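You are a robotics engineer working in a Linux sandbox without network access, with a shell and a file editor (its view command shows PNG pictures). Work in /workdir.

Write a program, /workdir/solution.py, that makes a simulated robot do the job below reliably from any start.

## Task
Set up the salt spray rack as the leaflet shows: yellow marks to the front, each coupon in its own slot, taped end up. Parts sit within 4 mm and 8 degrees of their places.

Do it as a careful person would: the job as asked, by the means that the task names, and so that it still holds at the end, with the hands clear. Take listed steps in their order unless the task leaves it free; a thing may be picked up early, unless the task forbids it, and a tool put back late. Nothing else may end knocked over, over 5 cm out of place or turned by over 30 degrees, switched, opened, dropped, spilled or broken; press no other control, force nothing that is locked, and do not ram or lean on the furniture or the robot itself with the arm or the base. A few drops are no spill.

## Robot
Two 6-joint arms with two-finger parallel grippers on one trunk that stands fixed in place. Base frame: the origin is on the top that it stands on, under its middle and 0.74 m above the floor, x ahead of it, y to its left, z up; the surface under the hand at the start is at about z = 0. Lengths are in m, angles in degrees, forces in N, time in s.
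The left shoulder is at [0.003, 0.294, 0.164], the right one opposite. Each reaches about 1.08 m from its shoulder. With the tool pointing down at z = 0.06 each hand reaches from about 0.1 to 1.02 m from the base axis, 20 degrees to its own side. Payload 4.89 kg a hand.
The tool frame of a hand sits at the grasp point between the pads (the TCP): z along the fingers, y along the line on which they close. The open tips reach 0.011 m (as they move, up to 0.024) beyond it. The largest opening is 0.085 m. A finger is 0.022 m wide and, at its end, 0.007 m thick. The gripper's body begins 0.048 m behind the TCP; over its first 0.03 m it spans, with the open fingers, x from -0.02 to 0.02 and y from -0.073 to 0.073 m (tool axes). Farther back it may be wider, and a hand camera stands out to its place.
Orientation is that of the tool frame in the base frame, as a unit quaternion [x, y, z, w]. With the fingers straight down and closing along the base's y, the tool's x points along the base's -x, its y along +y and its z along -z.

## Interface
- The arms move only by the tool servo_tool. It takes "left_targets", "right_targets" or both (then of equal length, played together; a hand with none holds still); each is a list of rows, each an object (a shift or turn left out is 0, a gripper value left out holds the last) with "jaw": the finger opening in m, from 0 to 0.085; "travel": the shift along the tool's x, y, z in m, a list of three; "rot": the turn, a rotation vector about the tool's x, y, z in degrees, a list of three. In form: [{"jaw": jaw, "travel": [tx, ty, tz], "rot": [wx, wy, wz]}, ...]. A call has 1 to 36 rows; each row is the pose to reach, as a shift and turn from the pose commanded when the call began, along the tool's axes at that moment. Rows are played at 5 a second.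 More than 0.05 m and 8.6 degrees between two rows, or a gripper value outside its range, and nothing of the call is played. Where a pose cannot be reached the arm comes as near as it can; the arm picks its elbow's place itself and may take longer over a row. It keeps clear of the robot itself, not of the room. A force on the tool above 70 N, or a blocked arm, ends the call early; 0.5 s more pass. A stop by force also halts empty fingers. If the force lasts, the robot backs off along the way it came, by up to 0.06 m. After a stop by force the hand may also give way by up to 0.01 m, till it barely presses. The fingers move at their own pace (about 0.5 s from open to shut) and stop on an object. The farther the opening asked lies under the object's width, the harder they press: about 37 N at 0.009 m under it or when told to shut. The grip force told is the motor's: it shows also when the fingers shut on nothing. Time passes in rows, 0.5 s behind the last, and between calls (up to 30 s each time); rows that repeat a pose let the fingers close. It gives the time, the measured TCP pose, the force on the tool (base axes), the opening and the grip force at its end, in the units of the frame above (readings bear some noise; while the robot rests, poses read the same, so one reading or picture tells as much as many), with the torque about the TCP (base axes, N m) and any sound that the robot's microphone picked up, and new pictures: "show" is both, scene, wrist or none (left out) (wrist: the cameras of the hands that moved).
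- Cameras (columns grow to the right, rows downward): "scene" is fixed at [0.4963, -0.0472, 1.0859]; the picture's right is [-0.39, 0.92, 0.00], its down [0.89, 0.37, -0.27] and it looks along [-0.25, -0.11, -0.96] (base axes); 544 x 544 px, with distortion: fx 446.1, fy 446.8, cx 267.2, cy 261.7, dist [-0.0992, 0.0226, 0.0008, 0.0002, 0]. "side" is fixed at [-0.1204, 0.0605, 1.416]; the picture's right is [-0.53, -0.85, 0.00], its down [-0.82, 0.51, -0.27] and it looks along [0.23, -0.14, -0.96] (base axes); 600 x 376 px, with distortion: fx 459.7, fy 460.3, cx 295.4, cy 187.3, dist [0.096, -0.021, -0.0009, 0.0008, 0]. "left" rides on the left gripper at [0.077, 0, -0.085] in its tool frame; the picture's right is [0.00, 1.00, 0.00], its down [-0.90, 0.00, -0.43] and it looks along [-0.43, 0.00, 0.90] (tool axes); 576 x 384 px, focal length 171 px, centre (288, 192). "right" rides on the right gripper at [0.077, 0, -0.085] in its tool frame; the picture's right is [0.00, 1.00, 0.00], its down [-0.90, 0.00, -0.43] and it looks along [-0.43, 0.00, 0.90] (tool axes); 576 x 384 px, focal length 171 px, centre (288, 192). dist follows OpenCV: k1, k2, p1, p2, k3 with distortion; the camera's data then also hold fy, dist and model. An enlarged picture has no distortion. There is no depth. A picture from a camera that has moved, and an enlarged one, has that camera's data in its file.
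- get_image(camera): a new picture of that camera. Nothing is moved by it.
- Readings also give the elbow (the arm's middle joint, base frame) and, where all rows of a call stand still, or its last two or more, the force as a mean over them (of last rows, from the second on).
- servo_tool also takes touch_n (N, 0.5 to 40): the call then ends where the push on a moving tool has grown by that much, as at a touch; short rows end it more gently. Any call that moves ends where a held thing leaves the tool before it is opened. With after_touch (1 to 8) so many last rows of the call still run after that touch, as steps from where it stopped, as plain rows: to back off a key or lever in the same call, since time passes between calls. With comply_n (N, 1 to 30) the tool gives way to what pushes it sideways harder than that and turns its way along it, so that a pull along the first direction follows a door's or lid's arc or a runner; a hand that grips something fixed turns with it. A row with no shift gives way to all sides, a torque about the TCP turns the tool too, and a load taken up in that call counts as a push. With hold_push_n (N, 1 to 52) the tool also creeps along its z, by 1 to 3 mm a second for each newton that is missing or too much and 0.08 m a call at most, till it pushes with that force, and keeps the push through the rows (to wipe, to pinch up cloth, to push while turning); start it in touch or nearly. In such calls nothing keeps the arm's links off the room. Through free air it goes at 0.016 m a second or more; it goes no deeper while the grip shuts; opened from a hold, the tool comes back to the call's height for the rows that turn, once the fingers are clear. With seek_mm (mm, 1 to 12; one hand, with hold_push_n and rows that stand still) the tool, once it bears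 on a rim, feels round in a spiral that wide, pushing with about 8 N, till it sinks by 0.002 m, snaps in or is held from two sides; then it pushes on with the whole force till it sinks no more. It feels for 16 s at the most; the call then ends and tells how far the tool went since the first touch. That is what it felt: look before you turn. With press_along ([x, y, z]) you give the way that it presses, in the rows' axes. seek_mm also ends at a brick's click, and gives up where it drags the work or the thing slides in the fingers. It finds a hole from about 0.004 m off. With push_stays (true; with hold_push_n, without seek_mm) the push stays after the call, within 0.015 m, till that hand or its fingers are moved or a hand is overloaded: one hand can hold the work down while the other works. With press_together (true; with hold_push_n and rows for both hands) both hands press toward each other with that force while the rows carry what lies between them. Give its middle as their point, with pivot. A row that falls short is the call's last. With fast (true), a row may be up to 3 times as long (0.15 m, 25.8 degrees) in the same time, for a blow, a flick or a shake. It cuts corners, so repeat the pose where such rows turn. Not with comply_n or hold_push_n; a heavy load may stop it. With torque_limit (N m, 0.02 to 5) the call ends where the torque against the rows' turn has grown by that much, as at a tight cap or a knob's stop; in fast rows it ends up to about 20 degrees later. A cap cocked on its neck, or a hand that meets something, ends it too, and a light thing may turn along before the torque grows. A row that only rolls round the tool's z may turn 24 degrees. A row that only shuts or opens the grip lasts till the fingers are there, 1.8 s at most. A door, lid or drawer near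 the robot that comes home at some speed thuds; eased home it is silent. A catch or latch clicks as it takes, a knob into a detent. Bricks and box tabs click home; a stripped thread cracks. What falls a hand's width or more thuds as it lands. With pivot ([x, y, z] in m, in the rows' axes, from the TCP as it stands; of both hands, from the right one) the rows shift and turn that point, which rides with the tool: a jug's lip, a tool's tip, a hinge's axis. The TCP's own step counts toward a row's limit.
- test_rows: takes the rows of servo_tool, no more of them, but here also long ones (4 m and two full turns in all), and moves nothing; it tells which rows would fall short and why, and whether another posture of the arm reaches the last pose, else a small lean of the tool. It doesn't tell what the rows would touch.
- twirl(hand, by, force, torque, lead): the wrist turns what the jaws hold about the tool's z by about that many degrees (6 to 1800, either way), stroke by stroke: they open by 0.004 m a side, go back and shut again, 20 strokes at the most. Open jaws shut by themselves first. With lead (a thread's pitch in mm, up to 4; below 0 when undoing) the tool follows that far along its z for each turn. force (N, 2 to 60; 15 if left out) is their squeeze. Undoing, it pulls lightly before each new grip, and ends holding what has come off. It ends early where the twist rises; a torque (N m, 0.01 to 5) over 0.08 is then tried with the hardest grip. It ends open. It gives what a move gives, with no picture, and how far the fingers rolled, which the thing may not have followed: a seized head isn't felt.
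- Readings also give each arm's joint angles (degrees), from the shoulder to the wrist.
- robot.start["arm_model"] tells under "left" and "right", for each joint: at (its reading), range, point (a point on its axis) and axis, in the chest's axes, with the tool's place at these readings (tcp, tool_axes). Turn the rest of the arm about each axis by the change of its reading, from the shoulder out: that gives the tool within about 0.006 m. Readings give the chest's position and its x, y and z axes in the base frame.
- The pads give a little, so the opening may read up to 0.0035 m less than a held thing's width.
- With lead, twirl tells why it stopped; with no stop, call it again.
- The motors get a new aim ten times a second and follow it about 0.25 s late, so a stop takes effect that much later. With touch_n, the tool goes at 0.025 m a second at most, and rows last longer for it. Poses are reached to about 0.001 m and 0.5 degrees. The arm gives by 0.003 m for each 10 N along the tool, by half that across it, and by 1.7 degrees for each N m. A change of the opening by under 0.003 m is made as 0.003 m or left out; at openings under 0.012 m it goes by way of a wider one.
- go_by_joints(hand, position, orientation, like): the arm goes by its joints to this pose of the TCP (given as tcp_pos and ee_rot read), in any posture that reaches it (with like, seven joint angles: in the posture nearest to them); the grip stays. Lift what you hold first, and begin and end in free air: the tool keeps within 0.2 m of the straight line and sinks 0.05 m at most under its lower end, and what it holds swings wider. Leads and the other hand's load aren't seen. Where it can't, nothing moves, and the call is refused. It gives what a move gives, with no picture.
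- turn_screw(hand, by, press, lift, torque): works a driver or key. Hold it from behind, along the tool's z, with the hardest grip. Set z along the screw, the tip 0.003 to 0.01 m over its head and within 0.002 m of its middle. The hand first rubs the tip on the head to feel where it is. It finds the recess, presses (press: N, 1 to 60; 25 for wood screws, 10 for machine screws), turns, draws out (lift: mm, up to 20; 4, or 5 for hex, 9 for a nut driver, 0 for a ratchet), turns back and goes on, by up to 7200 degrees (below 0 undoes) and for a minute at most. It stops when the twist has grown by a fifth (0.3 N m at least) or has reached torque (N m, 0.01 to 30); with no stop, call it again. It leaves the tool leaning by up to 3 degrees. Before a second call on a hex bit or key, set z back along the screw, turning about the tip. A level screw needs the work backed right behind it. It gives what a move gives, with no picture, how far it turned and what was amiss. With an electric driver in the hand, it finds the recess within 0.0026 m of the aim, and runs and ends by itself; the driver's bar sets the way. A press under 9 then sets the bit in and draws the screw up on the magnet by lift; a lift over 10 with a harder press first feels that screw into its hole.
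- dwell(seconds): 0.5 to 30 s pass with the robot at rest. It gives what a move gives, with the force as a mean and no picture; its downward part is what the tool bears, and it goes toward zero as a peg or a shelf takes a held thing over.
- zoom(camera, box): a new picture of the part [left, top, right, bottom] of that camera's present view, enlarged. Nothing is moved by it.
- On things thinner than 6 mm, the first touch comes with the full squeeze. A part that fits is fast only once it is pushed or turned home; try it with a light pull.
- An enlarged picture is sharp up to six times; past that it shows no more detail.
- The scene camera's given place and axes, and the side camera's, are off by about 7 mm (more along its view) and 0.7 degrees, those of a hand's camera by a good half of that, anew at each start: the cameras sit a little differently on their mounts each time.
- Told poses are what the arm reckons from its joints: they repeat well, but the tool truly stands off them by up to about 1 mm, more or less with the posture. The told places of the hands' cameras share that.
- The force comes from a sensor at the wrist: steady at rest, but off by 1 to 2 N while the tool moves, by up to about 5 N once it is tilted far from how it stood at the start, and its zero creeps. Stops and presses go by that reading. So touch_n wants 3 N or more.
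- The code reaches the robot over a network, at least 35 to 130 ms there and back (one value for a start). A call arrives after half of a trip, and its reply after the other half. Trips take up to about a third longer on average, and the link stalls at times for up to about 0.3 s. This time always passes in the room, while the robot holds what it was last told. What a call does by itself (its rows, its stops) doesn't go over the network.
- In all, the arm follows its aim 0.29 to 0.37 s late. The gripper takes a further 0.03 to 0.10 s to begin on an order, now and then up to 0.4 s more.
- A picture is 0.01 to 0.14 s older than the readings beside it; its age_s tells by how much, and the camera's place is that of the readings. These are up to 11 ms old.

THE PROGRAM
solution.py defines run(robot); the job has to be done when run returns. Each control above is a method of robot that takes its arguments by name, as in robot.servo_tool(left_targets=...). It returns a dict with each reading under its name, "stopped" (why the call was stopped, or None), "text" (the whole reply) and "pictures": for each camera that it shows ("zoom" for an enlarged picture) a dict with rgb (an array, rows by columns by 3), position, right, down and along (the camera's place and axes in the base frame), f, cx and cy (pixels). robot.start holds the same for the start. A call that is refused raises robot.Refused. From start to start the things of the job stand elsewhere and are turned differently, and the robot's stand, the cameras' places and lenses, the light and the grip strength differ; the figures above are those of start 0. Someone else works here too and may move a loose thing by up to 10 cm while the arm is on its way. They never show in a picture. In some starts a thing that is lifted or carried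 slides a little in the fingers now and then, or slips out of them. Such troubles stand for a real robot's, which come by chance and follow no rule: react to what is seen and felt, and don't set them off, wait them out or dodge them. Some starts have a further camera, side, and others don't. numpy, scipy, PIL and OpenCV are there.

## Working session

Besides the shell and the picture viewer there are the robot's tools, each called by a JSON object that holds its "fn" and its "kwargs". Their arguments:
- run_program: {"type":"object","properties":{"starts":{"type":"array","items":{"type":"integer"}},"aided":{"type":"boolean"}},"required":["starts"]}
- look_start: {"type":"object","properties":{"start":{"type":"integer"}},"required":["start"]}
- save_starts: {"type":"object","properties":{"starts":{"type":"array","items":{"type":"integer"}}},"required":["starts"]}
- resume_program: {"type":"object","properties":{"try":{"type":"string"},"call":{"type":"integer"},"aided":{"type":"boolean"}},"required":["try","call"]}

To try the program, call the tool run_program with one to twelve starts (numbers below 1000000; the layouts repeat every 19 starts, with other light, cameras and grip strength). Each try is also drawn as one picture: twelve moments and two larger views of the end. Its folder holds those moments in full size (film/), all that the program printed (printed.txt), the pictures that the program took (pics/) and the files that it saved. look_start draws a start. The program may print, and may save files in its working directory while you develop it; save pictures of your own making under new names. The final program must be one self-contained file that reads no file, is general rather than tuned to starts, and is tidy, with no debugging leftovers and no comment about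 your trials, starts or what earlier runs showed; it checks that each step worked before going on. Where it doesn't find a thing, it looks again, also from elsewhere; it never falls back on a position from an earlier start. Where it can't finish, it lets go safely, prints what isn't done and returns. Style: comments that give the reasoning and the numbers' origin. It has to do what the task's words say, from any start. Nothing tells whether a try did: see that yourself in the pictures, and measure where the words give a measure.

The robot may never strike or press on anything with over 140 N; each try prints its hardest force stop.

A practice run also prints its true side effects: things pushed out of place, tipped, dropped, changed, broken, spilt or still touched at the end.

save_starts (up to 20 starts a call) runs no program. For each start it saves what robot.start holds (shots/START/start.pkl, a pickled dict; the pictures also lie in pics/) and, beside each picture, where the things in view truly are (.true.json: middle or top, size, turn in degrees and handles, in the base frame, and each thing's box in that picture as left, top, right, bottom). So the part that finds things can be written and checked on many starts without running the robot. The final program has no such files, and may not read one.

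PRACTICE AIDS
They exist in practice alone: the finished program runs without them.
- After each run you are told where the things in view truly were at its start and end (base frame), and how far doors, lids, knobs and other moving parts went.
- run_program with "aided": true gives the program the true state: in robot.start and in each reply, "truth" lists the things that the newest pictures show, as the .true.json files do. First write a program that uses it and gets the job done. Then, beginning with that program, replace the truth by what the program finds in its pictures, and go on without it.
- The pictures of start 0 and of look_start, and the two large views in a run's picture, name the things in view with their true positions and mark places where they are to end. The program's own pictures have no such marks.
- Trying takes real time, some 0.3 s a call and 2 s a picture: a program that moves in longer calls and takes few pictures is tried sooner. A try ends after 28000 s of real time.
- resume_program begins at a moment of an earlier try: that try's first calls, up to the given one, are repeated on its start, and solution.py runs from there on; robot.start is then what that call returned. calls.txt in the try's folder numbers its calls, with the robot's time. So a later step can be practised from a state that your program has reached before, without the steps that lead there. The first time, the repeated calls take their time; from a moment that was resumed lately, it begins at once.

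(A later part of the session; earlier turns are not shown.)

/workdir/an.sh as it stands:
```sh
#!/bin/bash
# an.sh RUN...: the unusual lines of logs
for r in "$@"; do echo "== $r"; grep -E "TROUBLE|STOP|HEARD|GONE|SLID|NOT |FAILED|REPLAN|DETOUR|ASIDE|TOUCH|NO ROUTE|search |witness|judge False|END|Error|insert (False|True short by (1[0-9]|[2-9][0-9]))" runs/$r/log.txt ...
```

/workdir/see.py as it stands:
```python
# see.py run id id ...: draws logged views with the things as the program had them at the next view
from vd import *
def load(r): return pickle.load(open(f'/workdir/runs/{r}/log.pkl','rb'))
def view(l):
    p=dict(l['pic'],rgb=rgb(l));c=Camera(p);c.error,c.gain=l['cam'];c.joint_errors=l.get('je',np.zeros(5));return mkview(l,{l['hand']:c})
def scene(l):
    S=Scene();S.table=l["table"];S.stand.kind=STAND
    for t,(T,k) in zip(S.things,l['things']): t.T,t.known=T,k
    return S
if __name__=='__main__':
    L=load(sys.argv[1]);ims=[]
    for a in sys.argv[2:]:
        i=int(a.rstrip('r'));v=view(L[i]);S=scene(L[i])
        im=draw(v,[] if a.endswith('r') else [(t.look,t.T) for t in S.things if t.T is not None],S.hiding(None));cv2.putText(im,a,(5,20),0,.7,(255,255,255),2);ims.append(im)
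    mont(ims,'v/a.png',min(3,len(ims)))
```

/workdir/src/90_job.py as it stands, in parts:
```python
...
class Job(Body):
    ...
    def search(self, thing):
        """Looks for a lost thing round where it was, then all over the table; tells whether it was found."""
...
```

{"fn": "run_program", "kwargs": {"starts": [7028,7025,7019,7020,7013,7027,7017,7012,7015,7024,7029,7026], "aided": true}}

```text
start 7028: the program ran to its end; ended at 980 s after 558 calls; force stops 0; side effects: none; picture: runs/030_start7028/film.png
truly, at the start (base frame, m): salt rack base middle [0.171, 0.245, 0.017], turned 5.0 degrees; brass test coupon middle [0.426, 0.477, 0.042], turned -114.0 degrees; black test coupon middle [0.398, 0.579, 0.042], turned -114.0 degrees; red test coupon middle [0.393, 0.402, 0.042], turned -114.0 degrees; green test coupon middle [0.331, 0.429, 0.042], turned -114.0 degrees; nickel test coupon middle [0.46, 0.551, 0.042], turned -114.0 degrees; purple test coupon middle [0.364, 0.504, 0.042], turned -114.0 degrees; slotted comb middle [0.287, -0.24, 0.013], turned -101.0 degrees; fog collector middle [0.259, -0.01, 0.038], turned -143.0 degrees; fog funnel middle [0.137, 0.074, 0.036], turned -53.0 degrees; slotted comb middle [0.019, -0.116, 0.013], turned 135.0 degrees; fog collector middle [0.272, -0.114, 0.038], turned 41.0 degrees; fog funnel middle [0.315, 0.074, 0.036], turned 10.0 degrees; leaflet middle [0.6, 0.037, 0.133], turned -88.0 degrees; funnel rest middle [0.41, -0.16, 0.017], turned -90.0 degrees; coupon stand middle [0.395, 0.49, 0.01], turned -114.0 degrees
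truly, at the end (base frame, m): salt rack base middle [0.171, 0.245, 0.017], turned 5.0 degrees; brass test coupon middle [0.128, 0.222, 0.058], turned 5.0 degrees; black test coupon middle [0.126, 0.252, 0.058], turned 5.0 degrees; red test coupon middle [0.123, 0.282, 0.058], turned -175.0 degrees; green test coupon middle [0.218, 0.229, 0.058], turned -175.0 degrees; nickel test coupon middle [0.214, 0.259, 0.058], turned -175.0 degrees; purple test coupon middle [0.212, 0.289, 0.058], turned -175.0 degrees; slotted comb middle [0.215, 0.249, 0.031], turned 5.0 degrees; fog collector middle [0.047, 0.234, 0.056], turned -109.0 degrees; fog funnel middle [0.047, 0.234, 0.103], turned -37.0 degrees; slotted comb middle [0.127, 0.241, 0.031], turned 5.0 degrees; fog collector middle [0.296, 0.257, 0.056], turned 166.0 degrees; fog funnel middle [0.295, 0.257, 0.103], turned 24.0 degrees
The rack is set up.

start 7025: the program ran to its end; ended at 891 s after 497 calls; force stops 0; side effects: none; picture: runs/030_start7025/film.png
truly, at the start (base frame, m): salt rack base middle [0.152, 0.186, 0.017], turned 4.0 degrees; brass test coupon middle [0.281, 0.452, 0.042], turned -84.0 degrees; black test coupon middle [0.205, 0.526, 0.042], turned -84.0 degrees; red test coupon middle [0.29, 0.37, 0.042], turned -84.0 degrees; green test coupon middle [0.222, 0.363, 0.042], turned -84.0 degrees; nickel test coupon middle [0.273, 0.533, 0.042], turned -84.0 degrees; purple test coupon middle [0.213, 0.445, 0.042], turned -84.0 degrees; slotted comb middle [0.149, -0.162, 0.013], turned -86.0 degrees; fog collector middle [0.233, -0.008, 0.038], turned -62.0 degrees; fog funnel middle [0.313, -0.255, 0.036], turned -74.0 degrees; slotted comb middle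 [0.379, -0.069, 0.013], turned 45.0 degrees; fog collector middle [0.418, -0.235, 0.038], turned -55.0 degrees; fog funnel middle [0.306, -0.402, 0.036], turned 114.0 degrees; leaflet middle [0.562, 0.089, 0.133], turned -91.0 degrees; coupon stand middle [0.247, 0.448, 0.01], turned -84.0 degrees; funnel rest middle [0.267, -0.202, 0.017], turned -85.0 degrees
truly, at the end (base frame, m): salt rack base middle [0.152, 0.186, 0.017], turned 4.0 degrees; brass test coupon middle [0.109, 0.163, 0.058], turned 4.0 degrees; black test coupon middle [0.107, 0.193, 0.058], turned 4.0 degrees; red test coupon middle [0.105, 0.223, 0.058], turned -176.0 degrees; green test coupon middle [0.197, 0.169, 0.058], turned -176.0 degrees; nickel test coupon middle [0.195, 0.199, 0.058], turned 4.0 degrees; purple test coupon middle [0.193, 0.229, 0.058], turned -176.0 degrees; slotted comb middle [0.108, 0.183, 0.031], turned 4.0 degrees; fog collector middle [0.276, 0.195, 0.056], turned -43.0 degrees; fog funnel middle [0.276, 0.196, 0.103], turned -59.0 degrees; slotted comb middle [0.195, 0.189, 0.031], turned 4.0 degrees; fog collector middle [0.026, 0.177, 0.056], turned -51.0 degrees; fog funnel middle [0.027, 0.177, 0.103], turned -126.0 degrees; coupon stand middle [0.247, 0.448, 0.01], turned -84.0 degrees
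The rack is set up.

start 7019: the program ran to its end; ended at 877 s after 484 calls; force stops 0; side effects: none; picture: runs/030_start7019/film.png
truly, at the start (base frame, m): salt rack base middle [0.208, 0.186, 0.017], turned -16.0 degrees; brass test coupon middle [0.295, 0.442, 0.042], turned -93.0 degrees; black test coupon middle [0.232, 0.528, 0.042], turned -93.0 degrees; red test coupon middle [0.29, 0.36, 0.042], turned -93.0 degrees; green test coupon middle [0.222, 0.364, 0.042], turned -93.0 degrees; nickel test coupon middle [0.3, 0.524, 0.042], turned -93.0 degrees; purple test coupon middle [0.227, 0.446, 0.042], turned -93.0 degrees; slotted comb middle [0.209, -0.037, 0.013], turned 173.0 degrees; fog collector middle [0.317, -0.043, 0.038], turned 5.0 degrees; fog funnel middle [0.057, -0.192, 0.036], turned -138.0 degrees; slotted comb middle [0.526, -0.153, 0.013], turned -39.0 degrees; fog collector middle [0.468, 0.147, 0.038], turned 110.0 degrees; fog funnel middle [0.399, -0.058, 0.036], turned 164.0 degrees; leaflet middle [0.613, 0.15, 0.133], turned -87.0 degrees; coupon stand middle [0.261, 0.444, 0.01], turned -93.0 degrees; funnel rest middle [0.41, -0.16, 0.017], turned -90.0 degrees
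truly, at the end (base frame, m): salt rack base middle [0.208, 0.186, 0.017], turned -16.0 degrees; brass test coupon middle [0.159, 0.179, 0.058], turned -16.0 degrees; black test coupon middle [0.169, 0.208, 0.058], turned 164.0 degrees; red test coupon middle [0.177, 0.237, 0.058], turned -16.0 degrees; green test coupon middle [0.245, 0.155, 0.058], turned 164.0 degrees; nickel test coupon middle [0.254, 0.183, 0.058], turned 164.0 degrees; purple test coupon middle [0.261, 0.213, 0.058], turned 164.0 degrees; slotted comb middle [0.25, 0.174, 0.031], turned -16.0 degrees; fog collector middle [0.088, 0.22, 0.056], turned 47.0 degrees; fog funnel middle [0.087, 0.221, 0.103], turned 96.0 degrees; slotted comb middle [0.165, 0.198, 0.031], turned -16.0 degrees; fog collector middle [0.328, 0.152, 0.056], turned 124.0 degrees; fog funnel middle [0.327, 0.152, 0.103], turned 179.0 degrees
Trouble: there is no way to the funnel.
The rack is set up.

start 7020: the program ran to its end; ended at 868 s after 467 calls; force stops 0; side effects: none; picture: runs/030_start7020/film.png
truly, at the start (base frame, m): salt rack base middle [0.163, 0.013, 0.017], turned 101.0 degrees; brass test coupon middle [0.249, 0.337, 0.042], turned -80.0 degrees; black test coupon middle [0.168, 0.406, 0.042], turned -80.0 degrees; red test coupon middle [0.263, 0.256, 0.042], turned -80.0 degrees; green test coupon middle [0.196, 0.244, 0.042], turned -80.0 degrees; nickel test coupon middle [0.235, 0.417, 0.042], turned -80.0 degrees; purple test coupon middle [0.182, 0.325, 0.042], turned -80.0 degrees; slotted comb middle [0.382, -0.021, 0.013], turned 7.0 degrees; fog collector middle [0.114, -0.306, 0.038], turned 139.0 degrees; fog funnel middle [0.499, -0.202, 0.036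], turned -86.0 degrees; slotted comb middle [0.267, -0.384, 0.013], turned 56.0 degrees; fog collector middle [0.344, -0.142, 0.038], turned -38.0 degrees; fog funnel middle [0.356, -0.242, 0.036], turned 51.0 degrees; leaflet middle [0.6, 0.15, 0.133], turned -95.0 degrees; funnel rest middle [0.41, -0.26, 0.017], turned -90.0 degrees
truly, at the end (base frame, m): salt rack base middle [0.163, 0.013, 0.017], turned 101.0 degrees; brass test coupon middle [0.191, -0.026, 0.058], turned -79.0 degrees; black test coupon middle [0.161, -0.031, 0.058], turned -79.0 degrees; red test coupon middle [0.132, -0.037, 0.058], turned -79.0 degrees; green test coupon middle [0.175, 0.06, 0.058], turned -79.0 degrees; nickel test coupon middle [0.145, 0.055, 0.058], turned -79.0 degrees; purple test coupon middle [0.116, 0.048, 0.058], turned -79.0 degrees; slotted comb middle [0.172, -0.029, 0.031], turned 101.0 degrees; fog collector middle [0.14, 0.136, 0.056], turned 14.0 degrees; fog funnel middle [0.141, 0.136, 0.103], turned -26.0 degrees; slotted comb middle [0.156, 0.056, 0.031], turned 101.0 degrees; fog collector middle [0.187, -0.11, 0.056], turned -13.0 degrees; fog funnel middle [0.187, -0.109, 0.103], turned 96.0 degrees; leaflet middle [0.6, 0.15, 0.133], turned -95.0 degrees
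The rack is set up.

start 7013: the program ran to its end; ended at 815 s after 476 calls; force stops 0; side effects: none; picture: runs/030_start7013/film.png
truly, at the start (base frame, m): salt rack base middle [0.315, 0.005, 0.017], turned -101.0 degrees; brass test coupon middle [0.175, 0.208, 0.042], turned -90.0 degrees; black test coupon middle [0.107, 0.29, 0.042], turned -90.0 degrees; red test coupon middle [0.174, 0.126, 0.042], turned -90.0 degrees; green test coupon middle [0.106, 0.126, 0.042], turned -90.0 degrees; nickel test coupon middle [0.175, 0.29, 0.042], turned -90.0 degrees; purple test coupon middle [0.107, 0.208, 0.042], turned -90.0 degrees; slotted comb middle [0.108, -0.092, 0.013], turned -47.0 degrees; fog collector middle [0.315, -0.482, 0.038], turned -43.0 degrees; fog funnel middle [0.252, -0.285, 0.036], turned 166.0 degrees; slotted comb middle [0.13, -0.279, 0.013], turned -141.0 degrees; fog collector middle [0.523, -0.262, 0.038], turned 70.0 degrees; fog funnel middle [0.456, -0.407, 0.036], turned 35.0 degrees; leaflet middle [0.549, 0.081, 0.133], turned -94.0 degrees; funnel rest middle [0.36, -0.31, 0.017], turned -90.0 degrees
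truly, at the end (base frame, m): salt rack base middle [0.315, 0.005, 0.017], turned -101.0 degrees; brass test coupon middle [0.304, 0.051, 0.058], turned -101.0 degrees; black test coupon middle [0.333, 0.045, 0.058], turned 79.0 degrees; red test coupon middle [0.363, 0.04, 0.058], turned -101.0 degrees; green test coupon middle [0.287, -0.035, 0.058], turned -101.0 degrees; nickel test coupon middle [0.317, -0.039, 0.058], turned -101.0 degrees; purple test coupon middle [0.346, -0.046, 0.058], turned -101.0 degrees; slotted comb middle [0.306, -0.038, 0.031], turned -101.0 degrees; fog collector middle [0.338, 0.127, 0.056], turned 50.0 degrees; fog funnel middle [0.292, -0.118, 0.103], turned 166.0 degrees; slotted comb middle [0.323, 0.047, 0.031], turned -101.0 degrees; fog collector middle [0.291, -0.118, 0.056], turned 103.0 degrees; fog funnel middle [0.339, 0.127, 0.103], turned 95.0 degrees
The rack is set up.

start 7027: the program ran to its end; ended at 868 s after 487 calls; force stops 0; side effects: none; picture: runs/030_start7027/film.png
truly, at the start (base frame, m): salt rack base middle [0.365, -0.048, 0.017], turned -86.0 degrees; brass test coupon middle [0.203, 0.221, 0.042], turned -69.0 degrees; black test coupon middle [0.111, 0.273, 0.042], turned -69.0 degrees; red test coupon middle [0.232, 0.144, 0.042], turned -69.0 degrees; green test coupon middle [0.169, 0.12, 0.042], turned -69.0 degrees; nickel test coupon middle [0.175, 0.297, 0.042], turned -69.0 degrees; purple test coupon middle [0.14, 0.197, 0.042], turned -69.0 degrees; slotted comb middle [0.288, -0.344, 0.013], turned -166.0 degrees; fog collector middle [0.485, -0.331, 0.038], turned -124.0 degrees; fog funnel middle [0.403, -0.565, 0.036], turned 163.0 degrees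; slotted comb middle [0.078, -0.117, 0.013], turned -142.0 degrees; fog collector middle [0.184, -0.416, 0.038], turned 0.0 degrees; fog funnel middle [0.507, -0.45, 0.036], turned -8.0 degrees; leaflet middle [0.591, -0.049, 0.133], turned -83.0 degrees; funnel rest middle [0.41, -0.36, 0.017], turned -90.0 degrees
truly, at the end (base frame, m): salt rack base middle [0.365, -0.048, 0.017], turned -86.0 degrees; brass test coupon middle [0.341, -0.005, 0.058], turned -86.0 degrees; black test coupon middle [0.371, -0.004, 0.058], turned -86.0 degrees; red test coupon middle [0.401, -0.001, 0.058], turned -86.0 degrees; green test coupon middle [0.348, -0.094, 0.058], turned -86.0 degrees; nickel test coupon middle [0.378, -0.091, 0.058], turned 94.0 degrees; purple test coupon middle [0.408, -0.089, 0.058], turned -86.0 degrees; slotted comb middle [0.361, -0.004, 0.031], turned -86.0 degrees; fog collector middle [0.374, -0.173, 0.056], turned -105.0 degrees; fog funnel middle [0.356, 0.076, 0.103], turned -107.0 degrees; slotted comb middle [0.368, -0.092, 0.031], turned -86.0 degrees; fog collector middle [0.356, 0.076, 0.056], turned -86.0 degrees; fog funnel middle [0.373, -0.173, 0.103], turned 36.0 degrees
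The rack is set up.

start 7017: the program ran to its end; ended at 825 s after 468 calls; force stops 0; side effects: none; picture: runs/030_start7017/film.png
truly, at the start (base frame, m): salt rack base middle [0.229, 0.035, 0.017], turned -145.0 degrees; brass test coupon middle [0.332, 0.374, 0.042], turned -58.0 degrees; black test coupon middle [0.231, 0.407, 0.042], turned -58.0 degrees; red test coupon middle [0.376, 0.305, 0.042], turned -58.0 degrees; green test coupon middle [0.319, 0.268, 0.042], turned -58.0 degrees; nickel test coupon middle [0.288, 0.443, 0.042], turned -58.0 degrees; purple test coupon middle [0.275, 0.338, 0.042], turned -58.0 degrees; slotted comb middle [0.075, -0.211, 0.013], turned -40.0 degrees; fog collector middle [0.286, -0.457, 0.038], turned -88.0 degrees; fog funnel middle [0.202, -0.369, 0.036], turned 103.0 degrees; slotted comb middle [0.302, -0.335, 0.013], turned -164.0 degrees; fog collector middle [0.229, -0.227, 0.038], turned 139.0 degrees; fog funnel middle [0.602, -0.285, 0.036], turned 63.0 degrees; leaflet middle [0.591, 0.011, 0.133], turned -92.0 degrees; funnel rest middle [0.41, -0.26, 0.017], turned -90.0 degrees; coupon stand middle [0.304, 0.356, 0.01], turned -58.0 degrees
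truly, at the end (base frame, m): salt rack base middle [0.229, 0.035, 0.017], turned -145.0 degrees; brass test coupon middle [0.255, 0.076, 0.058], turned -145.0 degrees; black test coupon middle [0.271, 0.051, 0.058], turned -145.0 degrees; red test coupon middle [0.288, 0.026, 0.058], turned -145.0 degrees; green test coupon middle [0.182, 0.026, 0.058], turned -145.0 degrees; nickel test coupon middle [0.198, 0.001, 0.058], turned -145.0 degrees; purple test coupon middle [0.216, -0.023, 0.058], turned -145.0 degrees; slotted comb middle [0.193, 0.01, 0.031], turned -145.0 degrees; fog collector middle [0.332, 0.106, 0.056], turned -8.0 degrees; fog funnel middle [0.126, -0.036, 0.103], turned -1.0 degrees; slotted comb middle [0.266, 0.06, 0.031], turned -145.0 degrees; fog collector middle [0.126, -0.036, 0.056], turned 143.0 degrees; fog funnel middle [0.332, 0.106, 0.103], turned 123.0 degrees
The rack is set up.

start 7012: the program ran to its end; ended at 937 s after 506 calls; force stops 0; side effects: none; picture: runs/030_start7012/film.png
truly, at the start (base frame, m): salt rack base middle [0.21, 0.181, 0.017], turned 165.0 degrees; brass test coupon middle [0.36, 0.491, 0.042], turned -92.0 degrees; black test coupon middle [0.295, 0.576, 0.042], turned -92.0 degrees; red test coupon middle [0.356, 0.409, 0.042], turned -92.0 degrees; green test coupon middle [0.288, 0.412, 0.042], turned -92.0 degrees; nickel test coupon middle [0.363, 0.573, 0.042], turned -92.0 degrees; purple test coupon middle [0.292, 0.494, 0.042], turned -92.0 degrees; slotted comb middle [0.448, -0.018, 0.013], turned -99.0 degrees; fog collector middle [0.594, -0.08, 0.038], turned 175.0 degrees; fog funnel middle [0.287, 0.005, 0.036], turned 89.0 degrees; slotted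 comb middle [0.164, -0.036, 0.013], turned 50.0 degrees; fog collector middle [0.127, -0.172, 0.038], turned 166.0 degrees; fog funnel middle [0.195, -0.283, 0.036], turned 76.0 degrees; leaflet middle [0.566, 0.255, 0.133], turned -95.0 degrees; funnel rest middle [0.41, -0.16, 0.017], turned -90.0 degrees; coupon stand middle [0.326, 0.492, 0.01], turned -92.0 degrees
truly, at the end (base frame, m): salt rack base middle [0.21, 0.181, 0.017], turned 165.0 degrees; brass test coupon middle [0.258, 0.189, 0.058], turned 165.0 degrees; black test coupon middle [0.25, 0.161, 0.058], turned 165.0 degrees; red test coupon middle [0.242, 0.132, 0.058], turned 165.0 degrees; green test coupon middle [0.173, 0.211, 0.058], turned -14.0 degrees; nickel test coupon middle [0.166, 0.182, 0.058], turned 166.0 degrees; purple test coupon middle [0.158, 0.153, 0.058], turned 166.0 degrees; slotted comb middle [0.253, 0.171, 0.031], turned 165.0 degrees; fog collector middle [0.331, 0.149, 0.056], turned -155.0 degrees; fog funnel middle [0.089, 0.213, 0.103], turned -112.0 degrees; slotted comb middle [0.168, 0.192, 0.031], turned 166.0 degrees; fog collector middle [0.089, 0.212, 0.056], turned 151.0 degrees; fog funnel middle [0.331, 0.149, 0.103], turned 137.0 degrees
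The rack is set up.

start 7015: the program ran to its end; ended at 755 s after 451 calls; force stops 0; side effects: none; picture: runs/030_start7015/film.png
truly, at the start (base frame, m): salt rack base middle [0.285, 0.154, 0.017], turned -89.0 degrees; brass test coupon middle [0.363, 0.48, 0.042], turned -112.0 degrees; black test coupon middle [0.331, 0.581, 0.042], turned -112.0 degrees; red test coupon middle [0.332, 0.404, 0.042], turned -112.0 degrees; green test coupon middle [0.269, 0.429, 0.042], turned -112.0 degrees; nickel test coupon middle [0.394, 0.556, 0.042], turned -112.0 degrees; purple test coupon middle [0.3, 0.505, 0.042], turned -112.0 degrees; slotted comb middle [0.461, -0.336, 0.013], turned -108.0 degrees; fog collector middle [0.301, -0.043, 0.038], turned 164.0 degrees; fog funnel middle [0.033, -0.165, 0.036], turned 105.0 degrees; slotted comb middle [0.17, -0.124, 0.013], turned -147.0 degrees; fog collector middle [0.138, 0.093, 0.038], turned 13.0 degrees; fog funnel middle [0.449, -0.012, 0.036], turned 121.0 degrees; leaflet middle [0.618, 0.111, 0.133], turned -92.0 degrees; funnel rest middle [0.41, -0.16, 0.017], turned -90.0 degrees; coupon stand middle [0.331, 0.492, 0.01], turned -112.0 degrees
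truly, at the end (base frame, m): salt rack base middle [0.285, 0.154, 0.017], turned -89.0 degrees; brass test coupon middle [0.264, 0.198, 0.058], turned -89.0 degrees; black test coupon middle [0.294, 0.199, 0.058], turned 91.0 degrees; red test coupon middle [0.324, 0.199, 0.058], turned -89.0 degrees; green test coupon middle [0.265, 0.11, 0.058], turned -89.0 degrees; nickel test coupon middle [0.295, 0.11, 0.058], turned -89.0 degrees; purple test coupon middle [0.325, 0.111, 0.058], turned 91.0 degrees; slotted comb middle [0.284, 0.198, 0.031], turned -89.0 degrees; fog collector middle [0.286, 0.029, 0.056], turned -180.0 degrees; fog funnel middle [0.283, 0.279, 0.103], turned 29.0 degrees; slotted comb middle [0.285, 0.11, 0.031], turned -89.0 degrees; fog collector middle [0.283, 0.279, 0.056], turned 14.0 degrees; fog funnel middle [0.286, 0.029, 0.103], turned 136.0 degrees; coupon stand middle [0.331, 0.492, 0.01], turned -112.0 degrees
The rack is set up.

start 7024: the program ran to its end; ended at 852 s after 479 calls; force stops 0; side effects: none; picture: runs/030_start7024/film.png
truly, at the start (base frame, m): salt rack base middle [0.193, 0.06, 0.017], turned -88.0 degrees; brass test coupon middle [0.359, 0.449, 0.042], turned -111.0 degrees; black test coupon middle [0.325, 0.55, 0.042], turned -111.0 degrees; red test coupon middle [0.329, 0.373, 0.042], turned -111.0 degrees; green test coupon middle [0.266, 0.397, 0.042], turned -111.0 degrees; nickel test coupon middle [0.388, 0.526, 0.042], turned -111.0 degrees; purple test coupon middle [0.295, 0.474, 0.042], turned -111.0 degrees; slotted comb middle [0.361, 0.247, 0.013], turned -40.0 degrees; fog collector middle [0.204, -0.33, 0.038], turned -42.0 degrees; fog funnel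 middle [0.34, -0.01, 0.036], turned -175.0 degrees; slotted comb middle [0.135, -0.187, 0.013], turned -2.0 degrees; fog collector middle [0.303, -0.178, 0.038], turned 106.0 degrees; fog funnel middle [0.489, -0.184, 0.036], turned -78.0 degrees; coupon stand middle [0.327, 0.461, 0.01], turned -111.0 degrees; leaflet middle [0.585, 0.195, 0.133], turned -101.0 degrees; funnel rest middle [0.41, -0.16, 0.017], turned -90.0 degrees
truly, at the end (base frame, m): salt rack base middle [0.193, 0.06, 0.017], turned -88.0 degrees; brass test coupon middle [0.172, 0.103, 0.058], turned -88.0 degrees; black test coupon middle [0.202, 0.104, 0.058], turned 92.0 degrees; red test coupon middle [0.232, 0.105, 0.058], turned -88.0 degrees; green test coupon middle [0.176, 0.016, 0.058], turned -88.0 degrees; nickel test coupon middle [0.206, 0.017, 0.058], turned 92.0 degrees; purple test coupon middle [0.236, 0.018, 0.058], turned 92.0 degrees; slotted comb middle [0.191, 0.104, 0.031], turned -88.0 degrees; fog collector middle [0.189, 0.186, 0.056], turned 20.0 degrees; fog funnel middle [0.197, -0.064, 0.103], turned 170.0 degrees; slotted comb middle [0.195, 0.017, 0.031], turned -88.0 degrees; fog collector middle [0.197, -0.064, 0.056], turned 108.0 degrees; fog funnel middle [0.188, 0.186, 0.103], turned -19.0 degrees; funnel rest middle [0.41, -0.16, 0.017], turned -90.0 degrees
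The rack is set up.

start 7029: the program ran to its end; ended at 838 s after 469 calls; force stops 0; side effects: none; picture: runs/030_start7029/film.png
truly, at the start (base frame, m): salt rack base middle [0.311, 0.083, 0.017], turned -91.0 degrees; brass test coupon middle [0.333, 0.449, 0.042], turned -65.0 degrees; black test coupon middle [0.236, 0.495, 0.042], turned -65.0 degrees; red test coupon middle [0.368, 0.375, 0.042], turned -65.0 degrees; green test coupon middle [0.306, 0.346, 0.042], turned -65.0 degrees; nickel test coupon middle [0.298, 0.524, 0.042], turned -65.0 degrees; purple test coupon middle [0.271, 0.421, 0.042], turned -65.0 degrees; slotted comb middle [0.131, 0.065, 0.013], turned 59.0 degrees; fog collector middle [0.256, -0.357, 0.038], turned 111.0 degrees; fog funnel middle [0.548, -0.259, 0.036], turned 30.0 degrees; slotted comb middle [0.174, -0.147, 0.013], turned -125.0 degrees; fog collector middle [0.324, -0.317, 0.038], turned 65.0 degrees; fog funnel middle [0.47, -0.083, 0.036], turned 173.0 degrees; coupon stand middle [0.302, 0.435, 0.01], turned -65.0 degrees; leaflet middle [0.58, 0.202, 0.133], turned -104.0 degrees; funnel rest middle [0.41, -0.21, 0.017], turned -90.0 degrees
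truly, at the end (base frame, m): salt rack base middle [0.311, 0.083, 0.017], turned -91.0 degrees; brass test coupon middle [0.292, 0.128, 0.058], turned -91.0 degrees; black test coupon middle [0.322, 0.127, 0.058], turned 89.0 degrees; red test coupon middle [0.352, 0.127, 0.058], turned -91.0 degrees; green test coupon middle [0.29, 0.041, 0.058], turned -91.0 degrees; nickel test coupon middle [0.32, 0.039, 0.058], turned -91.0 degrees; purple test coupon middle [0.35, 0.039, 0.058], turned -91.0 degrees; slotted comb middle [0.312, 0.127, 0.031], turned -91.0 degrees; fog collector middle [0.313, 0.208, 0.056], turned 155.0 degrees; fog funnel middle [0.314, 0.209, 0.103], turned 90.0 degrees; slotted comb middle [0.31, 0.04, 0.031], turned -91.0 degrees; fog collector middle [0.309, -0.041, 0.056], turned 124.0 degrees; fog funnel middle [0.309, -0.041, 0.103], turned 159.0 degrees
The rack is set up.

start 7026: the program ran to its end; ended at 954 s after 547 calls; force stops 0; side effects: none; picture: runs/030_start7026/film.png
truly, at the start (base frame, m): salt rack base middle [0.133, 0.004, 0.017], turned -93.0 degrees; brass test coupon middle [0.336, 0.356, 0.042], turned -84.0 degrees; black test coupon middle [0.26, 0.431, 0.042], turned -84.0 degrees; red test coupon middle [0.344, 0.275, 0.042], turned -84.0 degrees; green test coupon middle [0.277, 0.268, 0.042], turned -84.0 degrees; nickel test coupon middle [0.328, 0.438, 0.042], turned -84.0 degrees; purple test coupon middle [0.268, 0.349, 0.042], turned -84.0 degrees; slotted comb middle [0.398, -0.046, 0.013], turned -69.0 degrees; fog collector middle [0.188, -0.485, 0.038], turned 33.0 degrees; fog funnel middle [0.304, -0.186, 0.036], turned 155.0 degrees; slotted comb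 middle [0.218, -0.332, 0.013], turned 110.0 degrees; fog collector middle [0.58, -0.268, 0.038], turned 95.0 degrees; fog funnel middle [0.448, -0.163, 0.036], turned 167.0 degrees; leaflet middle [0.612, -0.02, 0.133], turned -88.0 degrees; funnel rest middle [0.41, -0.31, 0.017], turned -90.0 degrees; coupon stand middle [0.302, 0.353, 0.01], turned -84.0 degrees
truly, at the end (base frame, m): salt rack base middle [0.133, 0.004, 0.017], turned -93.0 degrees; brass test coupon middle [0.116, 0.049, 0.058], turned -93.0 degrees; black test coupon middle [0.146, 0.048, 0.058], turned -93.0 degrees; red test coupon middle [0.176, 0.046, 0.058], turned -93.0 degrees; green test coupon middle [0.111, -0.039, 0.058], turned -93.0 degrees; nickel test coupon middle [0.141, -0.041, 0.058], turned -93.0 degrees; purple test coupon middle [0.171, -0.043, 0.058], turned -93.0 degrees; slotted comb middle [0.135, 0.048, 0.031], turned -93.0 degrees; fog collector middle [0.127, -0.122, 0.056], turned -15.0 degrees; fog funnel middle [0.141, 0.128, 0.103], turned 96.0 degrees; slotted comb middle [0.13, -0.04, 0.031], turned -93.0 degrees; fog collector middle [0.141, 0.128, 0.056], turned 151.0 degrees; fog funnel middle [0.126, -0.121, 0.103], turned -163.0 degrees
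The rack is set up.
```

```bash
cd /workdir; ./an.sh $(ls runs | grep ^030) | grep -v "NO ROUTE" ; ls runs/030_start7019; cat runs/030_start7019/printed.txt; head -30 chk4.py
```

```text
== 030_start7012
 722.0 GONE ['funnel'] [111]
 722.0 refit -> funnel FAILED 0.00 [112] [287, 5, 36] tilt 0 yaw -1 ERR [ 96.8 -34.8 19. ] true tilt 68 yaw 78 
 722.0 pick -> REPLAN 
 722.0 search funnel call 397
 754.6 search -> True [190, 40, 17] tilt 68 yaw 69 ERR [ 0.4 -0.2 0.3] true tilt 68 yaw 78 [5s]
 937.4 END calls 506 pics 139 cpu 165 real 1255
== 030_start7013
 516.3 post_witness -> True [0.23, 0.05, 0.27] 
 814.6 END calls 476 pics 134 cpu 145 real 1137
== 030_start7015
 755.0 END calls 451 pics 127 cpu 133 real 1051
== 030_start7017
 825.2 END calls 468 pics 132 cpu 163 real 1192
== 030_start7019
 627.9 held 0.62 [88] SLID [-1.3 -0.1 5.7] [-0.2 -2.2 0.5] [ 0.8 0.1 -1.3] true tilt 18 yaw -17
 786.7 TROUBLE there is no way to the funnel
 876.5 END calls 484 pics 128 cpu 155 real 1215
== 030_start7020
 868.0 END calls 467 pics 130 cpu 165 real 1215
== 030_start7024
 852.1 END calls 479 pics 134 cpu 162 real 1210
== 030_start7025
 492.3 post_witness -> True [0.13, 0.17, 0.29] 
 550.1 post_witness -> False [0.07, 0.13, 0.57] 
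 890.6 END calls 497 pics 136 cpu 158 real 1205
== 030_start7026
 750.1 GONE ['funnel'] [110]
 750.1 refit -> funnel FAILED 0.00 [111] [304, -186, 36] tilt 0 yaw -1 ERR [-90.7 22.1 19. ] true tilt 68 yaw 123 
 750.1 pick -> REPLAN 
 750.1 search funnel call 405
 781.3 search -> True [396, -207, 17] tilt 68 yaw -98 ERR [1.2 0.6 0. ] true tilt 68 yaw 123 [4s]
 864.4 insert True short by 34.2 call 477
 868.4 post_witness -> True [0.22, 0.24, 0.3] 
 878.7 insert True short by 34.2 call 492
 887.0 insert True short by 34.1 call 502
 896.0 insert True short by 34.8 call 512
 915.7 judge False [-0.7 5.3 -0.4] 4.4
 953.7 END calls 547 pics 159 cpu 164 real 1248
== 030_start7027
 506.2 post_witness -> True [0.26, -0.0, 0.27] 
 729.9 judge False [-0.2 5.2 -1.8] 1.2
 867.6 END calls 487 pics 135 cpu 150 real 1170
== 030_start7028
 350.6 pick black left cost 10.4 g5 w50 lean 30/30 DETOUR call 169
 383.4 put black ASIDE call 185
 412.0 pick nickel left cost 15.6 g45 w50 lean 40/50 DETOUR call 205
 446.0 put nickel ASIDE call 221
 480.2 insert True short by 10.1 call 236
 663.7 post_witness -> False [0.01, 0.24, 0.5] 
 752.5 post_witness -> False [0.01, 0.24, 0.5] [3s]
 979.6 END calls 558 pics 153 cpu 185 real 1245
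== 030_start7029
 837.9 END calls 469 pics 129 cpu 159 real 1188
calls.txt
film
film.png
log.pkl
log.txt
pics
printed.txt
solution.py
Trouble: there is no way to the funnel.
The rack is set up.
from dev import *
exec(''.join(open(f'src/{f}.py').read() for f in('10_geom','20_kin','30_solids')))
L=pickle.load(open('runs/003_start12/e1.pkl','rb'))
for l in L:
    if l['tag'] in('comb','coll'):
        q=np.delete(l['q'],2);T,links=skeleton('right',q);H=carried(T,hand_spheres(.085));P,r=link_spheres(links)
        print(q,[round(float(to_links(links,[i],*H)[0]),3) for i in(0,1,2,4)],[round(float(to_links(links,[i],P[:,LINK_OF>=5],r[LINK_OF>=5])[0]),3) for i in(0,1,2)])
```

```bash
cd /workdir && grep -v "^ *$" runs/030_start7026/log.txt | awk '$1+0>=830 && $1+0<=945' | cut -c1-170; echo; awk '$1+0>=700 && $1+0<=750' runs/030_start7027/log.txt | cut -c1-170; echo;  awk '$1+0>=770 && $1+0<=800' runs/030_start7019/log.txt | cut -c1-200
```

```text
 842.5   refit -> funnel ok 0.81 [127, 128] [396, -207, 17] tilt 68 yaw -98 ERR [ 1.   0.6 -0.1] true tilt 68 yaw 123 
 846.9   held 0.71 [129]  [ 0. -0. -0.] [-0. -0. -0.]  [ 0.7 -0.3 -0.2] true tilt 68 yaw 122
 846.9  put funnel  call 465
 854.2   held 0.76 [130]  [ 0. -0.  0.] [ 0.  0. -0.]  [-0.2  0.5  0.3] true tilt 1 yaw 97
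 854.2   refit -> base ok 0.46 [130, 131] [133, 0, 17] tilt 0 yaw -93 ERR [ 0.4 -3.6  0. ] true tilt 0 yaw -93 
 858.6   held 0.73 [132]  [-0. -0.  0.] [ 0.  0. -0.]  [ 0.1  0.1 -0.3] true tilt 0 yaw 97
 864.4   insert True short by 34.2 call 477
 864.4   held 0.75 [133]  [-0. -0.  0.] [-0.  0.  0.]  [0.6 0.3 0.1] true tilt 1 yaw 97
 868.4   post_witness -> True [0.22, 0.24, 0.3] 
 868.4   anchor collector 0.08 [0. 0. 0.]
 868.4   held 0.70 [135, 136]  [-0.  0.  0.] [-0.  0.  0.]  [0.4 0.4 0.4] true tilt 1 yaw 97
 872.7   anchor collector 0.09 [0. 0. 0.]
 872.7   held 0.67 [137, 138]  [-0. -0. -0.] [-0.  0. -0.]  [-0.2  0.8  0.2] true tilt 0 yaw 97
 878.7   insert True short by 34.2 call 492
 878.7   anchor collector 0.00 [0. 0. 0.]
 878.7   held 0.68 [139, 140]  [-0.  0.  0.] [-0.  0.  0.]  [0.  0.3 0.1] true tilt 1 yaw 97
 881.2   anchor collector 0.04 [0. 0. 0.]
 881.2   held 0.70 [141, 142]  [-0.  0.  0.] [-0.  0.  0.]  [ 0.7  0.2 -0.1] true tilt 1 yaw 97
 887.0   insert True short by 34.1 call 502
 887.0   anchor collector 0.00 [0. 0. 0.]
 887.0   held 0.67 [143, 144]  [ 0. -0. -0.] [ 0. -0. -0.]  [0.2 0.1 0.1] true tilt 1 yaw 97
 889.8   anchor collector 0.04 [0. 0. 0.]
 889.8   held 0.66 [145, 146]  [ 0.2  0.6 -0.5] [-0.5 -0.6 -0.5]  [1.1 0.5 0.6] true tilt 1 yaw 97
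 896.0   insert True short by 34.8 call 512
 896.0   anchor collector 0.00 [0. 0. 0.]
 896.0   held 0.69 [147, 148]  [0. 0. 0.] [ 0. -0. -0.]  [1.1 0.6 0.8] true tilt 0 yaw 97
 901.4   anchor collector 0.08 [0. 0. 0.]
 901.4   held 0.68 [149, 150]  [-0. -0. -0.] [ 0. -0. -0.]  [0.7 0.5 0.6] true tilt 1 yaw 96
 910.2   insert True short by 8.8 call 524
 915.7   refit -> funnel ok 0.67 [151] [140, 130, 102] tilt 4 yaw 0 ERR [-1.3  2.5 -1.4] true tilt 0 yaw 96 
 915.7   judge False [-0.7  5.3 -0.4] 4.4
 915.7   inspect funnel
 929.2    find -> funnel True 0.66 [152, 153, 154] [141, 128, 103] tilt 0 yaw -0 ERR [ 0.2  0.3 -0.4] true tilt 0 yaw 96 
 929.2    refit -> funnel ok 0.65 [152, 153, 154] [141, 128, 103] tilt 0 yaw -0 ERR [ 0.3  0.3 -0.3] true tilt 0 yaw 96 
 929.2    judge True [-0.1  3.8  0.7] 0.3
 929.2   inspect -> True [141, 124, 102] tilt 0 yaw 0 ERR [ 0.4 -3.5 -1. ] true tilt 0 yaw 96 
 929.2  put -> filled [6s]
 929.2  check 

 714.6   held 0.55 [108]  [-0.8 -0.1  1.4] [0.  0.5 0.2]  [-0.5  2.1 -0.8] true tilt 0 yaw -86
 714.6   refit -> base ok 0.48 [108, 109] [365, -49, 17] tilt 0 yaw -86 ERR [-0.1 -0.9  0. ] true tilt 0 yaw -86 
 719.5   held 0.55 [110]  [-0.  0.  0.] [-0.  0.  0.]  [-0.   2.1 -0.9] true tilt 1 yaw -85
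 726.8   insert True short by 7.1 call 401
 729.9   refit -> collector ok 0.64 [111] [355, 81, 53] tilt 1 yaw 0 ERR [-1.1  5.2 -2.6] true tilt 0 yaw -86 
 729.9   judge False [-0.2  5.2 -1.8] 1.2
 729.9   inspect collector
 746.4    find -> collector True 0.60 [112, 113, 114] [355, 76, 56] tilt 0 yaw 0 ERR [-0.7 -0.4  0. ] true tilt 0 yaw -86 
 746.4    refit -> collector ok 0.59 [112, 113, 114] [355, 76, 56] tilt 0 yaw 0 ERR [-0.8 -0.4  0. ] true tilt 0 yaw -86 
 746.4    judge True [ 0.  -0.8  0.8] 0.2
 746.4   inspect -> True [355, 76, 55] tilt 0 yaw 0 ERR [-0.8  0.3 -0.8] true tilt 0 yaw -86 
 746.4  put -> filled [3s]
 746.4  pick funnel right cost 0.5 g10 w56 lean 0/0  call 412

 770.2   held 0.69 [112]  [ 0. -0.  0.] [ 0. -0.  0.]  [0.2 1.  0.1] true tilt 0 yaw 179
 770.2   refit -> base ok 0.46 [112, 113] [208, 186, 17] tilt 0 yaw -16 ERR [0.1 0.2 0. ] true tilt 0 yaw -16 
 773.5   held 0.72 [114]  [ 0. -0. -0.] [-0. -0. -0.]  [ 0.2  0.8 -0.1] true tilt 0 yaw 179
 782.1   insert True short by 7.8 call 432
 785.2   refit -> funnel ok 0.74 [115] [328, 152, 103] tilt 0 yaw 0 ERR [ 0.5  0.1 -0.3] true tilt 0 yaw 179 
 785.2   judge True [-0.6 -0.   0.7] 0.1
 785.2  put -> filled 
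 785.2  pick funnel left cost 0.9 g10 w56 lean 0/0  call 435
 786.7   TROUBLE there is no way to the funnel
 786.7  recover call 436
 794.8  pick funnel left cost 1.8 g11 w56 lean 15/15  call 439
```

```bash
cd /workdir && grep "refit -> base" runs/030_start7026/log.txt | cut -c1-130; python3 - <<'E'
import glob,re,numpy as np
R=[]
for f in glob.glob('runs/0[23][0-9]_*/log.txt'):
    if f<'runs/024': continue
    for l in open(f):
        m=re.search(r'refit -> base (ok|FAILED) ([\d.]+) (\[.*?\]).*ERR \[(.*?)\]',l)
        if m:
            e=np.array(m[4].split(),float);R.append((round(np.hypot(*e[:2]),1),f.split('/')[1],m[1],m[2],m[3],e))
R.sort(key=lambda r:-r[0]);print(len(R),np.percentile([r[0] for r in R],[50,90,99]))
for r in R[:15]: print(r)
E
python3 see.py 030_start7026 130 131 132 135 136 151
```

```text
 265.9   refit -> base ok 0.53 [34, 35] [133, 4, 17] tilt 0 yaw -93 ERR [ 0.4 -0.2  0. ] true tilt 0 yaw -93 
 319.3   refit -> base ok 0.50 [42, 43] [133, 4, 17] tilt 0 yaw -93 ERR [0.3 0.2 0. ] true tilt 0 yaw -93 
 362.8   refit -> base ok 0.56 [50, 51] [134, 4, 17] tilt 0 yaw -93 ERR [ 0.9 -0.3  0. ] true tilt 0 yaw -93 
 407.8   refit -> base ok 0.52 [58, 59] [134, 4, 17] tilt 0 yaw -93 ERR [ 0.8 -0.2  0. ] true tilt 0 yaw -93 
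 456.0   refit -> base ok 0.39 [66, 67] [134, 4, 17] tilt 0 yaw -93 ERR [ 0.7 -0.1  0. ] true tilt 0 yaw -93 
 507.0   refit -> base ok 0.53 [74, 75] [133, 4, 17] tilt 0 yaw -93 ERR [ 0.4 -0.1  0. ] true tilt 0 yaw -93 
 555.2   refit -> base ok 0.41 [82, 83] [134, 4, 17] tilt 0 yaw -93 ERR [ 0.8 -0.2  0. ] true tilt 0 yaw -93 
 605.4   refit -> base ok 0.52 [90, 91] [134, 4, 17] tilt 0 yaw -93 ERR [ 0.6 -0.2  0. ] true tilt 0 yaw -93 
 660.6   refit -> base ok 0.47 [98, 99] [134, 4, 17] tilt 0 yaw -93 ERR [ 0.8 -0.   0. ] true tilt 0 yaw -93 
 730.1   refit -> base ok 0.35 [106, 107] [133, 4, 17] tilt 0 yaw -93 ERR [ 0.4 -0.3  0. ] true tilt 0 yaw -93 
 808.5   refit -> base ok 0.45 [122, 123] [134, 4, 17] tilt 0 yaw -93 ERR [0.6 0.1 0. ] true tilt 0 yaw -93 
 854.2   refit -> base ok 0.46 [130, 131] [133, 0, 17] tilt 0 yaw -93 ERR [ 0.4 -3.6  0. ] true tilt 0 yaw -93 
 953.7   refit -> base ok 0.42 [155, 156, 157, 158] [134, 3, 17] tilt 0 yaw -93 ERR [ 1.  -0.9  0. ] true tilt 0 yaw -93 
751 [0.6 1.1 2.2]
(np.float64(4.8), '028_start3808', 'ok', '0.37', '[155, 156]', array([1.3, 4.6, 0. ]))
(np.float64(3.6), '030_start7026', 'ok', '0.46', '[130, 131]', array([ 0.4, -3.6,  0. ]))
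(np.float64(3.3), '028_start3808', 'ok', '0.29', '[159, 160, 161, 162]', array([0.5, 3.3, 0. ]))
(np.float64(2.4), '028_start3808', 'ok', '0.52', '[61, 62]', array([-2.3,  0.8,  0. ]))
(np.float64(2.4), '028_start3808', 'ok', '0.47', '[93, 94]', array([-2.3,  0.8,  0. ]))
(np.float64(2.3), '028_start3808', 'ok', '0.45', '[109, 110]', array([-2.2,  0.7,  0. ]))
(np.float64(2.2), '028_start3808', 'ok', '0.50', '[37, 38]', array([-2.,  1.,  0.]))
(np.float64(2.2), '028_start3808', 'ok', '0.51', '[101, 102]', array([-2. ,  0.8,  0. ]))
(np.float64(2.2), '028_start3808', 'ok', '0.56', '[117, 118]', array([-2.1,  0.6,  0. ]))
(np.float64(2.2), '028_start3808', 'ok', '0.43', '[179, 180]', array([-2.1,  0.6,  0. ]))
(np.float64(2.2), '028_start3808', 'ok', '0.49', '[191, 192, 193, 194]', array([-1.9,  1.1,  0. ]))
(np.float64(2.1), '028_start3808', 'ok', '0.51', '[53, 54]', array([-1.9,  0.9,  0. ]))
(np.float64(2.1), '028_start3808', 'ok', '0.45', '[69, 70]', array([-1.9,  0.9,  0. ]))
(np.float64(2.1), '028_start3808', 'ok', '0.45', '[187, 188]', array([-1.9,  0.9,  0. ]))
(np.float64(2.0), '029_start3831', 'ok', '0.48', '[295, 296]', array([-0.2,  2. ,  0. ]))
```

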